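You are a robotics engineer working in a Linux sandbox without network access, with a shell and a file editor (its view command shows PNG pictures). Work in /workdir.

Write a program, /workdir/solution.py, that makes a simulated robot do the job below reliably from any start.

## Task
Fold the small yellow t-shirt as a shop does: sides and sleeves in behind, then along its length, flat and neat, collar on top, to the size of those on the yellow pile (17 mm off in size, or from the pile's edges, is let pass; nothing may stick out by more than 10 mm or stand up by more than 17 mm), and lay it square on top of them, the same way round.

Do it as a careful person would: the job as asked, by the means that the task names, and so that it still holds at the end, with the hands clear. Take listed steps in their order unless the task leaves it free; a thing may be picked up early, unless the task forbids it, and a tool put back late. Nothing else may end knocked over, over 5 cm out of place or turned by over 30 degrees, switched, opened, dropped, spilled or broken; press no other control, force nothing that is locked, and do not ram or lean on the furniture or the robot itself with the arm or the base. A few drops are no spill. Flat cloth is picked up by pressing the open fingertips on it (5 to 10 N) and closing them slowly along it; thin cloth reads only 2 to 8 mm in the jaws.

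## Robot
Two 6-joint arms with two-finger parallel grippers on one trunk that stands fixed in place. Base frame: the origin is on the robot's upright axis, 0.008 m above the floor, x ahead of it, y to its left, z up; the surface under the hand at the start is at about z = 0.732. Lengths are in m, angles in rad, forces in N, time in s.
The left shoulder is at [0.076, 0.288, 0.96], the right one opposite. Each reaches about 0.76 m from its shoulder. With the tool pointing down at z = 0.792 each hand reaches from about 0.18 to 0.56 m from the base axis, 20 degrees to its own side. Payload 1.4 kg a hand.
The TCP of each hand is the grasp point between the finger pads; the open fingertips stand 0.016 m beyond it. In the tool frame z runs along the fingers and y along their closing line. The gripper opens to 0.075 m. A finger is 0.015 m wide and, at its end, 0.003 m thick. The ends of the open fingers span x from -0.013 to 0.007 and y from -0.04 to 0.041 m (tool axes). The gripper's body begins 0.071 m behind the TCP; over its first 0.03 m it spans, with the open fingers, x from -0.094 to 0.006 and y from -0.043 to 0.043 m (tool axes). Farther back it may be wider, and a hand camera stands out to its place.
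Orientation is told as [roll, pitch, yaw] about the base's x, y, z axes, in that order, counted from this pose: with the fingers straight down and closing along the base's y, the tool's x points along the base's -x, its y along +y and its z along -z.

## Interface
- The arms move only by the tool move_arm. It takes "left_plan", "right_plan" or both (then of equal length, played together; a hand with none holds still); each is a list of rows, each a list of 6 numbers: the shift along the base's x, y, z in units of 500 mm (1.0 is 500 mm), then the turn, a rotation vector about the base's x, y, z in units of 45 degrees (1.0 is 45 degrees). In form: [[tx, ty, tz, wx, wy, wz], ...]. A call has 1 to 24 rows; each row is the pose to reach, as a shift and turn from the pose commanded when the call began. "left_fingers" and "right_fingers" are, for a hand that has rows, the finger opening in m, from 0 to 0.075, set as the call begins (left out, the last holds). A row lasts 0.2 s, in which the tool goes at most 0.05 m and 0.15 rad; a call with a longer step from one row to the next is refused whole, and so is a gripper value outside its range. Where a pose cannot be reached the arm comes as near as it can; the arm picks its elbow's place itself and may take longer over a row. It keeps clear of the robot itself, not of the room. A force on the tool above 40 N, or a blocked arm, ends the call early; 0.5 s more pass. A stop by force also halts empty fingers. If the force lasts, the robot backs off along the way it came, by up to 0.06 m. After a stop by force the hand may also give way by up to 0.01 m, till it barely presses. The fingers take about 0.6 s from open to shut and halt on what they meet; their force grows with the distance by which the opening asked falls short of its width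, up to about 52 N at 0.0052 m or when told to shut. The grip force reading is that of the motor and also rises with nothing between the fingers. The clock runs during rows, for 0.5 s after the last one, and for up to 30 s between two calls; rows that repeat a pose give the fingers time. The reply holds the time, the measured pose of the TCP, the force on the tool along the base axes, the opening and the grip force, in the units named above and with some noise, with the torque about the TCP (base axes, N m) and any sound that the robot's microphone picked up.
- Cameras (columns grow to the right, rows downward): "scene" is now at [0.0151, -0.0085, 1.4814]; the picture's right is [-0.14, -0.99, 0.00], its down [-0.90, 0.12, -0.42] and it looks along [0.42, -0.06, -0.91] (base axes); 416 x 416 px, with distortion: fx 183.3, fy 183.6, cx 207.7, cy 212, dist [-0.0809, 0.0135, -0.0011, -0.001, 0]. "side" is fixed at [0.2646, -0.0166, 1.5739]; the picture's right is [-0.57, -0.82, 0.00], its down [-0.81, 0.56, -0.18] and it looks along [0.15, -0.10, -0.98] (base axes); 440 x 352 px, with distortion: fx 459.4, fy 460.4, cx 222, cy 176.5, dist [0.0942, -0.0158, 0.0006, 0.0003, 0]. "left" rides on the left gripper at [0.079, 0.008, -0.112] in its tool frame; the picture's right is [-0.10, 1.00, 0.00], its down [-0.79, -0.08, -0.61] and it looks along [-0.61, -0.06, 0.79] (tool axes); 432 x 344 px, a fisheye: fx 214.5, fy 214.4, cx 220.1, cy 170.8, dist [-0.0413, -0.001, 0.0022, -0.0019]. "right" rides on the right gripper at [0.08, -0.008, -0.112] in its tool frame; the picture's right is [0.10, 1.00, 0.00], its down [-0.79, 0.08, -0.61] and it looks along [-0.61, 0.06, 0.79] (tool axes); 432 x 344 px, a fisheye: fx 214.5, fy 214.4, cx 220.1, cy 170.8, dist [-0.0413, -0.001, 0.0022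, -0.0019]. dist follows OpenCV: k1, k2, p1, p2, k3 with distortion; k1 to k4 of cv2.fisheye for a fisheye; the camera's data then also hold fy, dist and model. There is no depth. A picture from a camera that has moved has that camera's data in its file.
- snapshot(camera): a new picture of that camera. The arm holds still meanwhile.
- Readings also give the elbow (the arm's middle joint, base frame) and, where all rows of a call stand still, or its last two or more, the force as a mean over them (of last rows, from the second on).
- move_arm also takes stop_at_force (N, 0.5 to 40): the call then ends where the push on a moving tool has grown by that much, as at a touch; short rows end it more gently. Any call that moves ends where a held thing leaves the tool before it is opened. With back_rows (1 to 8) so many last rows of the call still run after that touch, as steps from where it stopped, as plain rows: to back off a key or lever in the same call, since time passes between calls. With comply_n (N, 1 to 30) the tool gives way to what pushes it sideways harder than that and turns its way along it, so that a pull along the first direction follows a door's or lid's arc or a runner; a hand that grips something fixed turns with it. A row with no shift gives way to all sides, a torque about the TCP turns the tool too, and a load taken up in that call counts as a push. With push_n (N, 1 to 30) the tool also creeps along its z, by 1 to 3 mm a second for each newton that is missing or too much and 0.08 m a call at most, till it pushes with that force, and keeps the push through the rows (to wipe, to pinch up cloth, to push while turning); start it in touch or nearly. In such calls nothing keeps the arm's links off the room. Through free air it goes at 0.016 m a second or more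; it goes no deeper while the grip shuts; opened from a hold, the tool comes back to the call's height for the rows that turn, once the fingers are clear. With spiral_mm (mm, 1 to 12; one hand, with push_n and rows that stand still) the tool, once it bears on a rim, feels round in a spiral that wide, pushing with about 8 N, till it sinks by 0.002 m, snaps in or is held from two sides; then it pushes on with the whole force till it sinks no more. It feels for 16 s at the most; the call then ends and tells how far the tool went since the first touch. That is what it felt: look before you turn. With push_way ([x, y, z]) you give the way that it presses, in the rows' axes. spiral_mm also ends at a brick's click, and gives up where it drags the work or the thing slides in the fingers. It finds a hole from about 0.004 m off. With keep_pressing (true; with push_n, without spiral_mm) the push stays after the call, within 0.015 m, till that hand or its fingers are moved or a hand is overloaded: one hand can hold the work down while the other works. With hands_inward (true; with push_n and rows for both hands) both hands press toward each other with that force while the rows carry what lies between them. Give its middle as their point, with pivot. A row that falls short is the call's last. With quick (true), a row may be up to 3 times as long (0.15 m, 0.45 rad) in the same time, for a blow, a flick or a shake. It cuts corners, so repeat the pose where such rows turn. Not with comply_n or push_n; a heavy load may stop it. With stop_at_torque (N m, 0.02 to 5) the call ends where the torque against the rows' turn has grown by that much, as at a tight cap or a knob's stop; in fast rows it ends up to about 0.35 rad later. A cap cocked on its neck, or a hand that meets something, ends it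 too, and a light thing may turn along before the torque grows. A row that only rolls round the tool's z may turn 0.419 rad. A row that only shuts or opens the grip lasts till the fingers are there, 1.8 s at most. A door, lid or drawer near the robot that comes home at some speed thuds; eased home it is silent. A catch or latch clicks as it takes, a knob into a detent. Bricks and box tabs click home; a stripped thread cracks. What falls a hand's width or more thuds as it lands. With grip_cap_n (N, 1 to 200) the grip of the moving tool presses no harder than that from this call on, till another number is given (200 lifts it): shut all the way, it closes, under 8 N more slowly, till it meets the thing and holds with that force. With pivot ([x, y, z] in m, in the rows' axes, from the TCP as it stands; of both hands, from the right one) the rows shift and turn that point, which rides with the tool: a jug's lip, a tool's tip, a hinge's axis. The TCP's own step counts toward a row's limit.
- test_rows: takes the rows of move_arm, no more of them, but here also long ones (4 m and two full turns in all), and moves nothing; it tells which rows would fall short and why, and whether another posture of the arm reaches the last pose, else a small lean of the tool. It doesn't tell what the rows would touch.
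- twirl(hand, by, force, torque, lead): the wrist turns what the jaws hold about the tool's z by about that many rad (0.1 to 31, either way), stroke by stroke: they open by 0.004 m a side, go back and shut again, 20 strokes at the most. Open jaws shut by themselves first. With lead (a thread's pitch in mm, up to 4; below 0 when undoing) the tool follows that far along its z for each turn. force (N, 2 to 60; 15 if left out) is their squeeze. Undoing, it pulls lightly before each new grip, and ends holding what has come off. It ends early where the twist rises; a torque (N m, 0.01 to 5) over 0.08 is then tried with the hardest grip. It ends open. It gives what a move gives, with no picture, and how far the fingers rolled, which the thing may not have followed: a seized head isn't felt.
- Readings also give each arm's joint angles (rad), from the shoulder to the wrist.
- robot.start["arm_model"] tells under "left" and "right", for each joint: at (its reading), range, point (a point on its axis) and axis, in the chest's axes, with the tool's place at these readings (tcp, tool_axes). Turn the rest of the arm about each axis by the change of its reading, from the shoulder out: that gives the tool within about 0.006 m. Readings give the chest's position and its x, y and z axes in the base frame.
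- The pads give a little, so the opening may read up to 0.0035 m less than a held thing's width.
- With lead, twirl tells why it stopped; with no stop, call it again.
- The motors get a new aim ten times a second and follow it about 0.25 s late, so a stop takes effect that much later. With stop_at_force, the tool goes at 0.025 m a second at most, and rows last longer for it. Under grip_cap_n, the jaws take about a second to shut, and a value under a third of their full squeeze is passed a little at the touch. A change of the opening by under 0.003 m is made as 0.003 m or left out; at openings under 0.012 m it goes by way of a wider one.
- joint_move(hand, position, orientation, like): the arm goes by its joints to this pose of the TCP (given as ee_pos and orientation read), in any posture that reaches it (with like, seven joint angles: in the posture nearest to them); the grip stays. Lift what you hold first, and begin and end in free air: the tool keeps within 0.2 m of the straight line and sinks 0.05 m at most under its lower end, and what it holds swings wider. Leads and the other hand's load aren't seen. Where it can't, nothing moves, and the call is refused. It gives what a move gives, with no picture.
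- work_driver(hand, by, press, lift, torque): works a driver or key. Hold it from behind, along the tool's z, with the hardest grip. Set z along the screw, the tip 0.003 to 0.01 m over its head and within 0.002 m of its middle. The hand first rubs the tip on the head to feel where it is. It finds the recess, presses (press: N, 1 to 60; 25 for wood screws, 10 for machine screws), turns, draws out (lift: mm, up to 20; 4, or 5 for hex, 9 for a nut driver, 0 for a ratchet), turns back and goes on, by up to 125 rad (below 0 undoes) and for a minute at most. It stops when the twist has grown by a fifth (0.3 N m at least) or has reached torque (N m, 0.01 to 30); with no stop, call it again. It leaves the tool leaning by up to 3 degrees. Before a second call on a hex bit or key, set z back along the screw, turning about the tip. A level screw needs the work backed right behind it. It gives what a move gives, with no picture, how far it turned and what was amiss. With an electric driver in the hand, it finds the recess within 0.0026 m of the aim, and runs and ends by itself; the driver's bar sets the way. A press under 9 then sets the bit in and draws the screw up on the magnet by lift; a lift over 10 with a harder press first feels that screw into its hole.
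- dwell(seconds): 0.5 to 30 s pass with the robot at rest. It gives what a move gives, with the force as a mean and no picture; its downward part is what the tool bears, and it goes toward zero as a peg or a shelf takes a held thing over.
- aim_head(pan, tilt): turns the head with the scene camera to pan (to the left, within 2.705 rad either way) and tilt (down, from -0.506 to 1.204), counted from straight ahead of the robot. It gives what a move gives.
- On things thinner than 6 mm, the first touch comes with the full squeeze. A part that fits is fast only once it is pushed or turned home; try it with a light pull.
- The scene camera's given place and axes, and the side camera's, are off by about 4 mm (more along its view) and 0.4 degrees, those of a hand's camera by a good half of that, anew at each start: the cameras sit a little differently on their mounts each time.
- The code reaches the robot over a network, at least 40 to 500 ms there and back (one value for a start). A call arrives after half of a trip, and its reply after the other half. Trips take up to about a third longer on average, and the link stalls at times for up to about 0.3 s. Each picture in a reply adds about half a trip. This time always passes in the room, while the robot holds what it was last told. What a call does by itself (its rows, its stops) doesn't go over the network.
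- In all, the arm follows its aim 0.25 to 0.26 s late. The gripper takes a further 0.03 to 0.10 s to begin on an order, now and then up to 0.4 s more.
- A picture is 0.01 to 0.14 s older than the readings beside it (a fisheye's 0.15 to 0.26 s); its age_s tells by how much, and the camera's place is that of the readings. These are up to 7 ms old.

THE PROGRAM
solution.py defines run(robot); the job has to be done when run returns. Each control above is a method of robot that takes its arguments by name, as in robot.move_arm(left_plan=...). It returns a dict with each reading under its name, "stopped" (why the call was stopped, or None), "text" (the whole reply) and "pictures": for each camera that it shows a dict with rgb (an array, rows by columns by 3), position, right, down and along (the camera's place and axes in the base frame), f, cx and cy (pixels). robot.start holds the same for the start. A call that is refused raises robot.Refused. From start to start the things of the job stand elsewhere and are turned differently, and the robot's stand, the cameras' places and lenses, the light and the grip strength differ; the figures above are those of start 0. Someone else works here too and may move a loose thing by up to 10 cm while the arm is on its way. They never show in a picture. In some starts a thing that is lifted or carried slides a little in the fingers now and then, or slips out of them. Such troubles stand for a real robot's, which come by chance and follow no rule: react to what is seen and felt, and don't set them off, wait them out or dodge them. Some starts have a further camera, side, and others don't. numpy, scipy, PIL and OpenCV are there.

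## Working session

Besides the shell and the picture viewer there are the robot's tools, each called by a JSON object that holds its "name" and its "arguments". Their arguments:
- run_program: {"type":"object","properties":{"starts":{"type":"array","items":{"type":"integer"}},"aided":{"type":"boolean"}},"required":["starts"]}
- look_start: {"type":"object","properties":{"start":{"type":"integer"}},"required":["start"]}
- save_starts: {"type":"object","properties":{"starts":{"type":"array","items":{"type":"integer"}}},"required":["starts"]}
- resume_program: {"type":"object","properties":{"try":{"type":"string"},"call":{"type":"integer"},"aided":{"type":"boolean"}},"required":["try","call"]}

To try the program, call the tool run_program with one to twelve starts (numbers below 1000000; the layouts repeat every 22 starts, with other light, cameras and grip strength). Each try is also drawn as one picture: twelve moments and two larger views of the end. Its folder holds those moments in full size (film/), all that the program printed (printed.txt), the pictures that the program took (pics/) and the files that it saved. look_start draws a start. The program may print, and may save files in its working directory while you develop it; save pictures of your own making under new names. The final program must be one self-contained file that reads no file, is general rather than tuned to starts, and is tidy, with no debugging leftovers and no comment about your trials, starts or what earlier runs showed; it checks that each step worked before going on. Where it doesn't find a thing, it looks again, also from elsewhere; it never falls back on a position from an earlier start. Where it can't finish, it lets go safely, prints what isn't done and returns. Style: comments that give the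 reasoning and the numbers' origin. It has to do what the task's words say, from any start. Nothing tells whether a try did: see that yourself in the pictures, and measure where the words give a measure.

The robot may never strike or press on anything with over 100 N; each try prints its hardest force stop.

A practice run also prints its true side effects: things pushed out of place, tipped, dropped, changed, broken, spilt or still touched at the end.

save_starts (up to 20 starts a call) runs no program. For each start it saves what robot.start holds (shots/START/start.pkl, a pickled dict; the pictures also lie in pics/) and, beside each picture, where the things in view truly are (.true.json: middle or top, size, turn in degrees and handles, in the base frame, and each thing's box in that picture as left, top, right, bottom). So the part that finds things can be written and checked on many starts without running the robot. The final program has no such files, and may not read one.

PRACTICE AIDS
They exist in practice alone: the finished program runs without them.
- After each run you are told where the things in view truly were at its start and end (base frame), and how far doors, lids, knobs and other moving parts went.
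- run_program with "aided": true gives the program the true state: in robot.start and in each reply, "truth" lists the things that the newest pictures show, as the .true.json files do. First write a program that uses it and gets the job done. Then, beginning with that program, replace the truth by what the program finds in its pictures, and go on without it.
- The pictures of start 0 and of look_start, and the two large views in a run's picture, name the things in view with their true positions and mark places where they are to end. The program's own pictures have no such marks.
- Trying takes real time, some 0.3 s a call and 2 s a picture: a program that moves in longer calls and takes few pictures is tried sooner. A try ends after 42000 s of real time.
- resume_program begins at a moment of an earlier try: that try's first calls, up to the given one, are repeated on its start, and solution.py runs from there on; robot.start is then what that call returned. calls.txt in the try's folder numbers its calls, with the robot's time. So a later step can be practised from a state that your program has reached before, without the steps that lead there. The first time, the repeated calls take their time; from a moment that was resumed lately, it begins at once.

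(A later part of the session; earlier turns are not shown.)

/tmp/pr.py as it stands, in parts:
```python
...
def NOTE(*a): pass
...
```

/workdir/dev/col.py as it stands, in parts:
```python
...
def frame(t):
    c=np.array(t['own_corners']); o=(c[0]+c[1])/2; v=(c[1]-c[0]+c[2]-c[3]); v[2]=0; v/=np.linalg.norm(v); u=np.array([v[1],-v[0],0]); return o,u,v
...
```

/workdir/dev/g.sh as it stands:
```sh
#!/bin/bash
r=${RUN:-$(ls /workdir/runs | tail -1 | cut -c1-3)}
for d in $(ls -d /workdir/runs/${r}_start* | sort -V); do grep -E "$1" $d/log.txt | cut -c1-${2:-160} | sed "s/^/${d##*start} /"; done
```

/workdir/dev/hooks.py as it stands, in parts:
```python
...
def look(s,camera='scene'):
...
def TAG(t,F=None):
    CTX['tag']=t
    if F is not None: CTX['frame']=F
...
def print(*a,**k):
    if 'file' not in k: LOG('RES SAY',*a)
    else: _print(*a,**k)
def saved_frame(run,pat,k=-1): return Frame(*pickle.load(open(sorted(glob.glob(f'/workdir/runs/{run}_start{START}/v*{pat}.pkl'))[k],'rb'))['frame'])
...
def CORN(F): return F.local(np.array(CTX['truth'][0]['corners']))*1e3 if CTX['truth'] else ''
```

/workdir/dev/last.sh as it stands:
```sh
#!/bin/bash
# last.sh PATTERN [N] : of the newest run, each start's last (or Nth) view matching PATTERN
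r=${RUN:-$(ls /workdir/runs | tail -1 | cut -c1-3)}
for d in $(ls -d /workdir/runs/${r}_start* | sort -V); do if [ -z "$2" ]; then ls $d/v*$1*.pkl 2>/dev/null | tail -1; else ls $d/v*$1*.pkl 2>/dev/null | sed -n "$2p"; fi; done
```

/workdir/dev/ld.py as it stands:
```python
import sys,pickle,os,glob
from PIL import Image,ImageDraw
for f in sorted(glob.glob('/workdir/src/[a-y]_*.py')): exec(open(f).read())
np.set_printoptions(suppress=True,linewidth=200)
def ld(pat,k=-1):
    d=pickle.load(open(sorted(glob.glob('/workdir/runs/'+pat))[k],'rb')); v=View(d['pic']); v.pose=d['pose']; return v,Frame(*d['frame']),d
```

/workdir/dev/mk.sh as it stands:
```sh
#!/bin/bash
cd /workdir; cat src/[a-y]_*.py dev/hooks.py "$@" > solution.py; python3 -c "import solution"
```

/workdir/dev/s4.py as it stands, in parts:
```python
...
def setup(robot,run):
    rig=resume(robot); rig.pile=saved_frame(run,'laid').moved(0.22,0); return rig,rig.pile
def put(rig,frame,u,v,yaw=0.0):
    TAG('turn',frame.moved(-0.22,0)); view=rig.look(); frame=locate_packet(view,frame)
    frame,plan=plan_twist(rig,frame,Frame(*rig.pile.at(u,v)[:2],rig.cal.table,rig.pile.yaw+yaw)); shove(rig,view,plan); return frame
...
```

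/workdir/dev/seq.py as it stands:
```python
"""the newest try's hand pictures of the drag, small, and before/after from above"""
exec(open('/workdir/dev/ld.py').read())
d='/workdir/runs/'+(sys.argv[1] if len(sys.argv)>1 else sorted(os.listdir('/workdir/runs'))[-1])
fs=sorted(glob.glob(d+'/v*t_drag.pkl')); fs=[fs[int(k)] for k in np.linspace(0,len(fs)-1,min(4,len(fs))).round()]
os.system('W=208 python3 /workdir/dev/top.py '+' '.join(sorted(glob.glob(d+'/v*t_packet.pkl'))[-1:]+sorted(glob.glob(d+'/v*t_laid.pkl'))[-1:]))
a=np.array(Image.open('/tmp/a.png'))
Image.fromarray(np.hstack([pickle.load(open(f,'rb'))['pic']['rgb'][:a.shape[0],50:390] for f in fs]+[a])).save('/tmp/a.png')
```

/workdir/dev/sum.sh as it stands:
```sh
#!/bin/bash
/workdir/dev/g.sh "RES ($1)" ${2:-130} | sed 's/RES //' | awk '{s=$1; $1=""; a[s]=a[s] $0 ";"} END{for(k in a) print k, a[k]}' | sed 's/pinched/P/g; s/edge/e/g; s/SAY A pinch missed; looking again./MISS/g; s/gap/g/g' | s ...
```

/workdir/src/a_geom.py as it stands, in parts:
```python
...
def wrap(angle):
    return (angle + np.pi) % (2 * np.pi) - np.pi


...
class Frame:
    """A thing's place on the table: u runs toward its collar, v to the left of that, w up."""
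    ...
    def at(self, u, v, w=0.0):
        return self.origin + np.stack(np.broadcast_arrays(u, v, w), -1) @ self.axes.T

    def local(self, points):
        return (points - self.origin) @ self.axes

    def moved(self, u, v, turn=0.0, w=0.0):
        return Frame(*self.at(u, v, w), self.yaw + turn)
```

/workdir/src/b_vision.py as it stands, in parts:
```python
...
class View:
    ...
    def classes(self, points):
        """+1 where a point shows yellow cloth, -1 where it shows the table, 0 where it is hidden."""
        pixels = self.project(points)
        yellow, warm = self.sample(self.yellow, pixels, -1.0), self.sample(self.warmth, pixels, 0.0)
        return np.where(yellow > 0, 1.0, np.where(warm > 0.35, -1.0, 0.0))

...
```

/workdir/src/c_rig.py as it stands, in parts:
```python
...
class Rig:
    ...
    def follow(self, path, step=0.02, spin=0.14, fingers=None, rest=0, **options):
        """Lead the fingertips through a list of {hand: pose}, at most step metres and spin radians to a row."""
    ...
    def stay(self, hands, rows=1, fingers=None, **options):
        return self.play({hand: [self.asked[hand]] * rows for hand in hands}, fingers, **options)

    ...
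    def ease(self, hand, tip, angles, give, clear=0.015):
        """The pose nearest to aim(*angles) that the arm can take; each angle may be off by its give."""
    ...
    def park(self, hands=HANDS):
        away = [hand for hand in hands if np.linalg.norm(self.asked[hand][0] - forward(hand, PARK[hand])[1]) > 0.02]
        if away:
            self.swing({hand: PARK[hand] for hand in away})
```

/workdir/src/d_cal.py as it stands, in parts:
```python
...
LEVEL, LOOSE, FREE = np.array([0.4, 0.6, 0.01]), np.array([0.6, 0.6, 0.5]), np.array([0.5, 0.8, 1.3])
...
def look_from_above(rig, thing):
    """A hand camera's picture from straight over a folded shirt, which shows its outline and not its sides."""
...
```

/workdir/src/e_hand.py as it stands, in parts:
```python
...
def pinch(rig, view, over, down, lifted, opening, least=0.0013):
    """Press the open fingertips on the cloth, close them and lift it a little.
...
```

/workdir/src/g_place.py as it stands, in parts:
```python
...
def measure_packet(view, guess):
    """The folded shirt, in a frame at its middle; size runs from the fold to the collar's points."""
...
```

View /tmp/a.png

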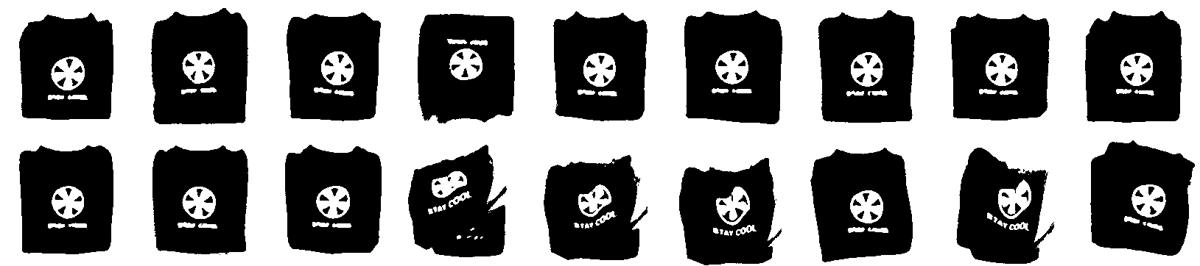

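```bash
cd /workdir && cat > dev/s5.py <<'E'
def find_logo(view, guess, span=0.07):
    grid = 0.0015*np.arange(-100,101); u,v=np.meshgrid(grid,grid,indexing='ij')
    ink = np.float32(view.classes(guess.at(u,v))<1)
    r=np.hypot(u,v)[69:-69,69:-69]; disc,rim=r<0.033,abs(r-0.041)<0.005
    score=cv2.filter2D(ink,-1,disc/disc.sum()-1.5*rim/rim.sum())*(np.hypot(u,v)<span)
    k=score.argmax(); c=np.array([u.flat[k],v.flat[k]]); P=np.stack([u,v],-1)[ink>0]
    if score.max()<0.25: return None
    for _ in range(2): c=P[np.linalg.norm(P-c,axis=1)<0.04].mean(0)
    return guess.at(*c)
KP=dict(heading=-0.8,a=0.25,op=0.055,out=0.006,phi=0.77,L=0.185,high=0.04,low=0.02,stages=(0.10,0.06,0.03,0.015),end=0.005,sweep=0.03,op2=0.03,gain=1.0,most=0.5)
def drag5(rig,frame):
    K=KP; pile=rig.pile; TAG('packet',frame.moved(-0.22,0)); view=rig.look(); NOTE('before',CORN(pile))
    def pose(frame,p,height,give=LOOSE): return {'right':rig.ease('right',frame.at(*p,height),(frame.yaw+K['heading'],0.0,K['a']),give)}
    packet=measure_packet(look_from_above(rig,frame),frame); frame=packet.frame; rig.park(['left'])
    logo=frame.local(find_logo(packet.view,frame.moved(0,0,w=0.018)))[:2]
    inward=np.array([-np.sin(K['heading']),np.cos(K['heading'])]); p=-0.97*np.array([packet.length/2,packet.widths[0]/2])+inward*(K['op']/2*np.cos(K['a'])-K['out'])
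    exact=np.array([0.1,0.7,0.1])
    if pinch(rig,view,pose(frame,p,0.09),pose(frame,p,0.016,exact),pose(frame,p,0.03),K['op'],0.001) is None: return
    TAG('drag',pile.moved(-0.22,0)); back=np.array([np.cos(K['phi']),np.sin(K['phi'])]); axle=p+K['L']*back
    track=pile.moved(*axle,K['phi'])
    def place(along,aside,turn): return track.moved(along,aside,turn-K['phi']).moved(*-axle)
    along,aside,_=track.local(frame.at(*axle)); turn=np.arctan2(aside,along-K['stages'][0])
    rig.follow([pose(place(along+s*(K['stages'][0]-along),aside*(1-s),turn),p,w) for s,w in((0.1,0.6*K['high']),(0.3,K['high']),(0.8,K['high']),(1,K['low']))])
    now=place(K['stages'][0],0,turn)
    for nxt in K['stages'][1:]+(K['end'],):
        seen=find_logo(rig.look('right'),now.moved(*logo,w=0.02)); c=now.local(seen)[:2]-p
        off=wrap(np.arctan2(c[1],c[0])-np.arctan2(*(logo-p)[::-1])); now=now.moved(*p,off).moved(*-p)
        along,aside,_=track.local(now.at(*axle)); rig.look(); NOTE('at',along*1e3,'aside',aside*1e3,'off',np.degrees(off),'dist',(np.linalg.norm(c)-np.linalg.norm(logo-p))*1e3,CORN(now))
        turn=np.clip(np.arctan2(K['gain']*aside,max(along-nxt,0.02)),-K['most'],K['most']); nxt=min(nxt,along); left=aside-np.tan(turn)*(along-nxt)
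        path=[place(along-0.15*(along-nxt),aside,turn),place(nxt+0.1*(along-nxt),left,turn),place(nxt,left,0.0 if nxt<0.04 else turn/2)]
        if nxt<=K['end']: path[-1]=place(nxt,left,left/K['L']*0.5)
        rig.follow([pose(f,p,K['low']) for f in path],step=0.015); now=path[-1]
    e=p-K['sweep']*inward
    rig.stay(['right'],fingers=K['op2']); rig.follow([pose(now,e,K['low']),pose(now,e,0.08)],step=0.015)
    TAG('laid',pile.moved(-0.22,0)); v=look_from_above(rig,pile); rig.park(); rig.look(); NOTE('end',CORN(pile),(pile.local(find_logo(v,pile.moved(0,0,w=0.02)))[:2]-logo)*1e3); measure_packet(v,pile)
E
cat > dev/v.py <<'E'
def main(robot):
    rig,pile=setup(robot,'034'); drag5(rig,put(rig,saved_frame('034','packet').moved(0.22,0),0.235,0.21))
E
dev/mk.sh dev/s4.py dev/s5.py dev/v.py
```

```text
(no output)
```

{"name": "resume_program", "arguments": {"try": "034_start4", "call": 80, "aided": true}}

```text
start 4: the program ran to its end; ended at 214 s after 36 calls; force stops 0; side effects: none; picture: runs/040_start4/film.png
truly, at the start (base frame, m): small yellow t-shirt middle [0.431, -0.02, 0.745], its own corners (two of the hem, then the upper outer ends) [[0.196, -0.182, 0.744], [0.203, 0.151, 0.744], [0.55, 0.229, 0.744], [0.54, -0.275, 0.745]], the middle of its top edge [0.634, -0.025, 0.744], 100% lying open; folded yellow t-shirt middle [0.369, -0.49, 0.773], turned -87.0 degrees; folded yellow t-shirt middle [0.381, -0.483, 0.752], turned -90.0 degrees
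truly, at the end (base frame, m): small yellow t-shirt middle [0.345, -0.485, 0.796], its own corners (two of the hem, then the upper outer ends) [[0.409, -0.422, 0.789], [0.422, -0.502, 0.789], [0.34, -0.504, 0.8], [0.34, -0.463, 0.789]], the middle of its top edge [0.467, -0.489, 0.786], 30% lying open; folded yellow t-shirt middle [0.369, -0.491, 0.773], turned -87.0 degrees; folded yellow t-shirt middle [0.381, -0.483, 0.752], turned -90.0 degrees
```

```bash
cd /workdir && dev/g.sh RES; python3 dev/land.py b; python3 dev/seq.py
```

```text
4 RES located 52 [0 3] -1.4
4 RES before [117 305 -14 119 121 -26 321 129 -23 325 292 -25]
4 RES packet 229 [192 199] [-4 6] 1.8
4 RES gap 5.0 [6]
4 RES at 100 aside 11.0 off 3.4 dist -6.5 [-126 78 -18 -85 -100 28 101 -62 0 82 66 -28]
4 RES at 60 aside 2.0 off 0.6 dist -9.3 [-132 80 23 -84 -100 27 101 -59 -2 59 89 -18]
4 RES at 30.0 aside 2.6 off 0.8 dist -10.4 [-131 81 22 -118 -69 27 105 -62 9 74 90 -2]
4 RES at 15.0 aside -1.3 off -0.6 dist -10.8 [-135 72 26 -83 -100 27 106 -61 10 69 96 5]
4 RES end [-129 87 26 -115 -90 22 106 -58 10 78 97 6] [-10 -2]
4 RES packet 225 [193 199] [-7 4] 4.6
   4 fold u  118  121 ( 0.8°) L 307 295 R  124  132 neck 338 213 hem 283 291 top 37
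   4 fold u -127 -113 ( 4.8°) L  90 100 R  -87  -55 neck  98  -3 hem  44  52 top 35 gap 5.0 pile [ 0 -1] 0
```

View /tmp/a.png

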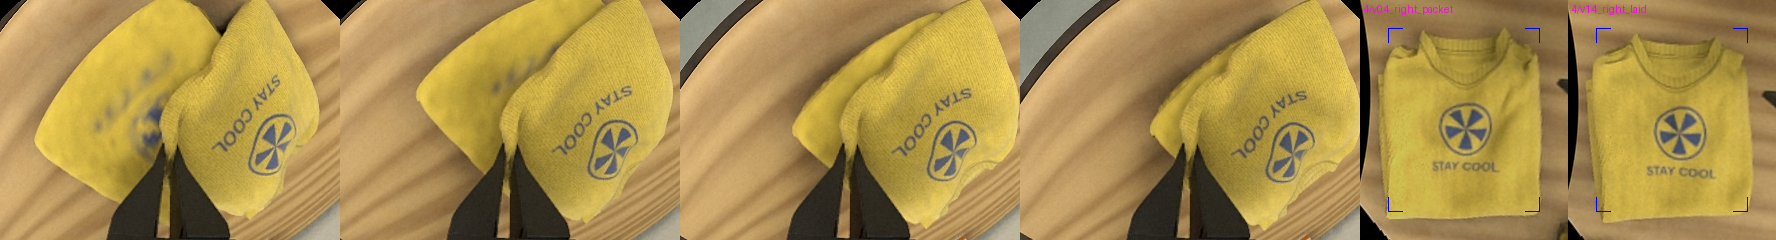

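```bash
cd /workdir && W=330 python3 dev/top.py runs/040_start4/v04* runs/040_start4/v*laid*
```

```text
(no output)
```

View /tmp/a.png

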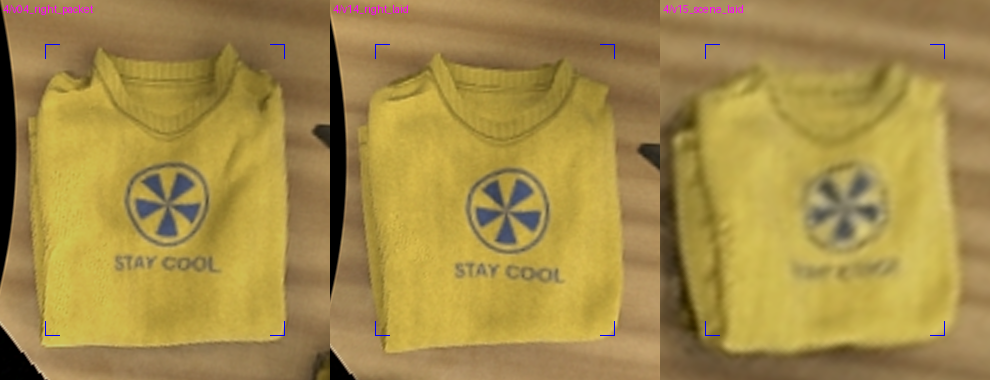

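```bash
cd /workdir && cat > dev/fan.py <<'E'
"""the neck's offset (to the packet's left, and beyond the hem) from the lower half, at each look after the length fold"""
exec(open('/workdir/dev/ld.py').read())
r=os.environ.get('RUN') or sorted(os.listdir('/workdir/runs'))[-1][:3]
for d in sorted(glob.glob(f'/workdir/runs/{r}_start*'),key=lambda s:int(s.split('start')[1])):
    out=[]; base=0; last=None
    for f in sorted(glob.glob(d+'/v*_scene_*.pkl')):
        tag=f[:-4].split('_')[-1]
        if tag not in('len','turn','laid'): continue
        D=pickle.load(open(f,'rb')); t=[t for t in D['truth'] or [] if 'own_corners' in t]
        if not t: continue
        t=t[0]; hem=np.mean(t['own_corners'][:2],0); neck=np.array(t['neck']); F=Frame(*D['frame'])
        if tag=='len': base=F.local(hem)[1]; out=['strip hem %.0f neck %.0f:'%(base*1e3,F.local(neck)[1]*1e3)]; continue
        c=np.array(t['corners']); m=c[np.argsort(-np.linalg.norm(c-neck,axis=1))[:2]].mean(0); yaw=np.arctan2(*(hem-m)[1::-1])
        G=Frame(*m,yaw+base/0.19); n=G.local(neck); turn='' if last is None else '(%+.0f°)'%np.degrees(wrap(yaw-last)); last=yaw
        out.append('%s%.0f/%.0f/h%.0f'%(turn,n[1]*1e3,(n[0]-G.local(hem)[0])*1e3,(t['top_z']-F.origin[2])*1e3))
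    print(d.split('start')[1],*out)
E
RUN=031 python3 dev/fan.py; RUN=034 python3 dev/fan.py
```

```text
0 strip hem 6 neck 4: -1/16/h49 (+0°)-1/16/h49 (+142°)0/13/h47 (+0°)0/13/h47 (+6°)0/16/h46 (-1°)-13/16/h38
1 strip hem 12 neck 2: -23/8/h48 (+0°)-23/8/h48 (+154°)-22/7/h44 (+0°)-22/7/h44 (+7°)-21/9/h46 (+2°)-32/7/h45
4 strip hem 2 neck 3: -11/-5/h48 (+0°)-11/-5/h48 (-162°)-16/-5/h44 (+0°)-16/-5/h44 (-17°)-16/-6/h43 (-13°)-170/50/h47
6 strip hem 16 neck 8: -9/-35/h59 (+0°)-9/-35/h59 (-143°)-22/-33/h53 (+0°)-22/-33/h53 (-12°)-21/-32/h48 (-13°)-22/-30/h48
7 strip hem -2 neck 10: -13/4/h49 (+0°)-13/4/h49 (-131°)-19/-3/h48 (+0°)-19/-3/h48 (-6°)-20/-6/h50
9 strip hem 10 neck 5: -8/2/h44 (+0°)-8/2/h44 (+169°)-6/3/h45 (+0°)-6/3/h45 (+4°)-7/4/h45 (+3°)-181/-5/h38
10 strip hem 48 neck 19:
11 strip hem 12 neck 1: 1/8/h45 (+0°)1/8/h45 (-165°)-2/4/h44 (+0°)-2/4/h44 (-8°)-3/4/h45
12 strip hem -6 neck -1:
13 strip hem 14 neck 2: -10/-8/h39 (+0°)-10/-8/h39 (+145°)-9/-7/h37 (+0°)-9/-7/h37 (-1°)-9/-7/h36 (+0°)-9/-7/h36 (+1°)-9/-7/h37 (+0°)-9/-7/h37 (+1°)-9/-7/h37 (+5°)-28/-6/h41
15 strip hem -10 neck -5: 13/-9/h47 (+0°)13/-9/h47 (+142°)13/-9/h46 (+0°)13/-9/h46 (+3°)13/-8/h46 (+1°)5/-10/h37
20 strip hem 12 neck 5: -1/11/h43 (+0°)-1/11/h43 (-155°)-6/10/h43 (+0°)-6/10/h43 (-10°)-5/11/h42 (-4°)-23/6/h42
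0 strip hem 8 neck 3: -2/11/h50 (+0°)-2/11/h50 (+148°)1/11/h53 (+0°)1/11/h53 (+3°)3/13/h52 (+7°)-15/11/h45
1 strip hem 16 neck 4: 0/19/h42 (+0°)0/19/h42 (+143°)8/60/h42 (+0°)8/60/h42 (+11°)7/62/h42 (+0°)7/62/h42 (+5°)7/62/h42
4 strip hem 4 neck 3: -13/48/h43 (+0°)-13/48/h43 (+173°)-15/49/h43 (+0°)-15/49/h43 (+11°)-15/51/h41 (-12°)-37/30/h47
6 strip hem 18 neck 5: -14/25/h41 (+0°)-14/25/h41 (-151°)-21/32/h44 (+0°)-21/32/h44 (-10°)-23/32/h43 (-12°)-48/15/h46
7 strip hem -1 neck 1: 9/33/h44 (+0°)9/33/h44 (-136°)5/33/h43 (+0°)5/33/h43 (-9°)3/34/h42 (+1°)-13/27/h50
9 strip hem 6 neck 5: 3/28/h48 (+0°)3/28/h48 (+175°)1/27/h47 (+0°)1/27/h47 (+3°)5/35/h46 (+3°)-5/38/h49
10 strip hem 7 neck 15: -39/29/h47 (+0°)-39/29/h47 (-166°)-42/34/h44 (+0°)-42/34/h44 (-11°)-43/35/h44 (+4°)-52/17/h42
11 strip hem 13 neck 1: -12/32/h43 (+0°)-12/32/h43 (+0°)-12/32/h43 (+0°)-12/32/h43 (+12°)-11/34/h43 (+0°)-11/34/h43 (-2°)-12/33/h43 (-11°)14/25/h46
12 strip hem 13 neck -3: 13/30/h42 (+0°)13/30/h42 (-165°)11/31/h41 (+0°)11/31/h41 (-8°)11/30/h42 (+6°)-35/33/h56
13 strip hem 18 neck -3: 8/36/h38 (+0°)8/36/h38 (+153°)11/44/h37 (+0°)11/44/h37 (+1°)11/45/h37 (+0°)11/45/h37 (+2°)12/44/h37 (+1°)-6/43/h46
15 strip hem 19 neck 5: 12/15/h38 (+0°)12/15/h38 (+143°)7/43/h40 (+0°)7/43/h40 (+3°)8/43/h40 (+6°)-8/45/h45
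20 strip hem 7 neck 1: -17/21/h42 (+0°)-17/21/h42 (-161°)-18/20/h43 (+0°)-18/20/h43 (-8°)-18/23/h43 (-4°)-33/15/h47
```

```bash
cd /workdir && export RUN=034; dev/sum.sh 'shoulders|fold' | cut -c1-200; W=125 python3 dev/top.py $(dev/last.sh strip) / $(dev/last.sh t_packet 1)
```

```text
0  shoulders [436 434] pull 40 [206 -64]; fold 0.0 18.3 hem [-17 -9] 5.8; fold -30 19.4 hem [-44 -39] 5.5; fold -60 20.2 hem [-74 -69] 3.9;
1  shoulders [436 436] pull 80 [167 19]; fold 0.0 4.9 hem [18 16] -2.8; fold -9.8 3.9 hem [11 13] -2.8; fold -17.5 5.1 hem [3 8] -3.0;
4  shoulders [436 436] pull 30.0 [202 -14]; fold 0.0 12.8 hem [13 8] -3.1; fold -25.6 10.7 hem [-10 -16] -4.4; fold -47 11.4 hem [-31 -39] -3.8;
6  shoulders [436 436] pull 80 [178 14]; fold 0.0 17.8 hem [-14 1] 5.0; fold -30 17.3 hem [-39 -30] 2.5; fold -60 18.1 hem [-56 -57] 3.0;
7  shoulders [436 436] pull 60 [177 38]; fold 0.0 -1.0 hem [11 14] 2.9;
9  shoulders [436 436] pull 60 [179 61]; fold 0.0 8.4 hem [6 8] 2.4; fold -16.7 8.0 hem [-8 -5] 3.2; fold -33 7.9 hem [-23 -20] 2.1;
10  shoulders [436 436] pull 80 [179 4]; fold 0.0 6.6 hem [17 0] -2.5; fold -13.3 7.7 hem [8 -9] -0.8; fold -28.7 6.5 hem [-6 -23] -0.7;
11  shoulders [436 435] pull 25.0 [210 -30]; fold 0.0 13.1 hem [-4 10] 3.6; fold -26.2 11.7 hem [-30 -15] 4.0; fold -50 12.9 hem [-54 -38] 4.3;
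12  shoulders [436 435] pull 65 [180 -29]; fold 0.0 7.6 hem [1 11] -0.3; fold -15.3 6.5 hem [-12 -3] -0.7; fold -28.3 6.0 hem [-24 -16] 0.1;
13  shoulders [433 436] pull 65 [188 41]; fold 0.0 8.2 hem [-6 15] 6.4; fold -16.3 10.8 hem [-21 1] 6.9; fold -38 9.5 hem [-44 -21] 8.0;
15  shoulders [436 435] pull 80 [196 -17]; fold 0.0 17.2 hem [-6 11] 2.8; fold -30 15.3 hem [-32 -18] 1.3; fold -60 15.6 hem [-63 -48] 0.9;
20  shoulders [435 434] pull 55 [196 20]; fold 0.0 9.6 hem [-7 2] -2.5; fold -19.1 9.5 hem [-25 -16] -1.9; fold -38 9.4 hem [-44 -35] -2.1;
```

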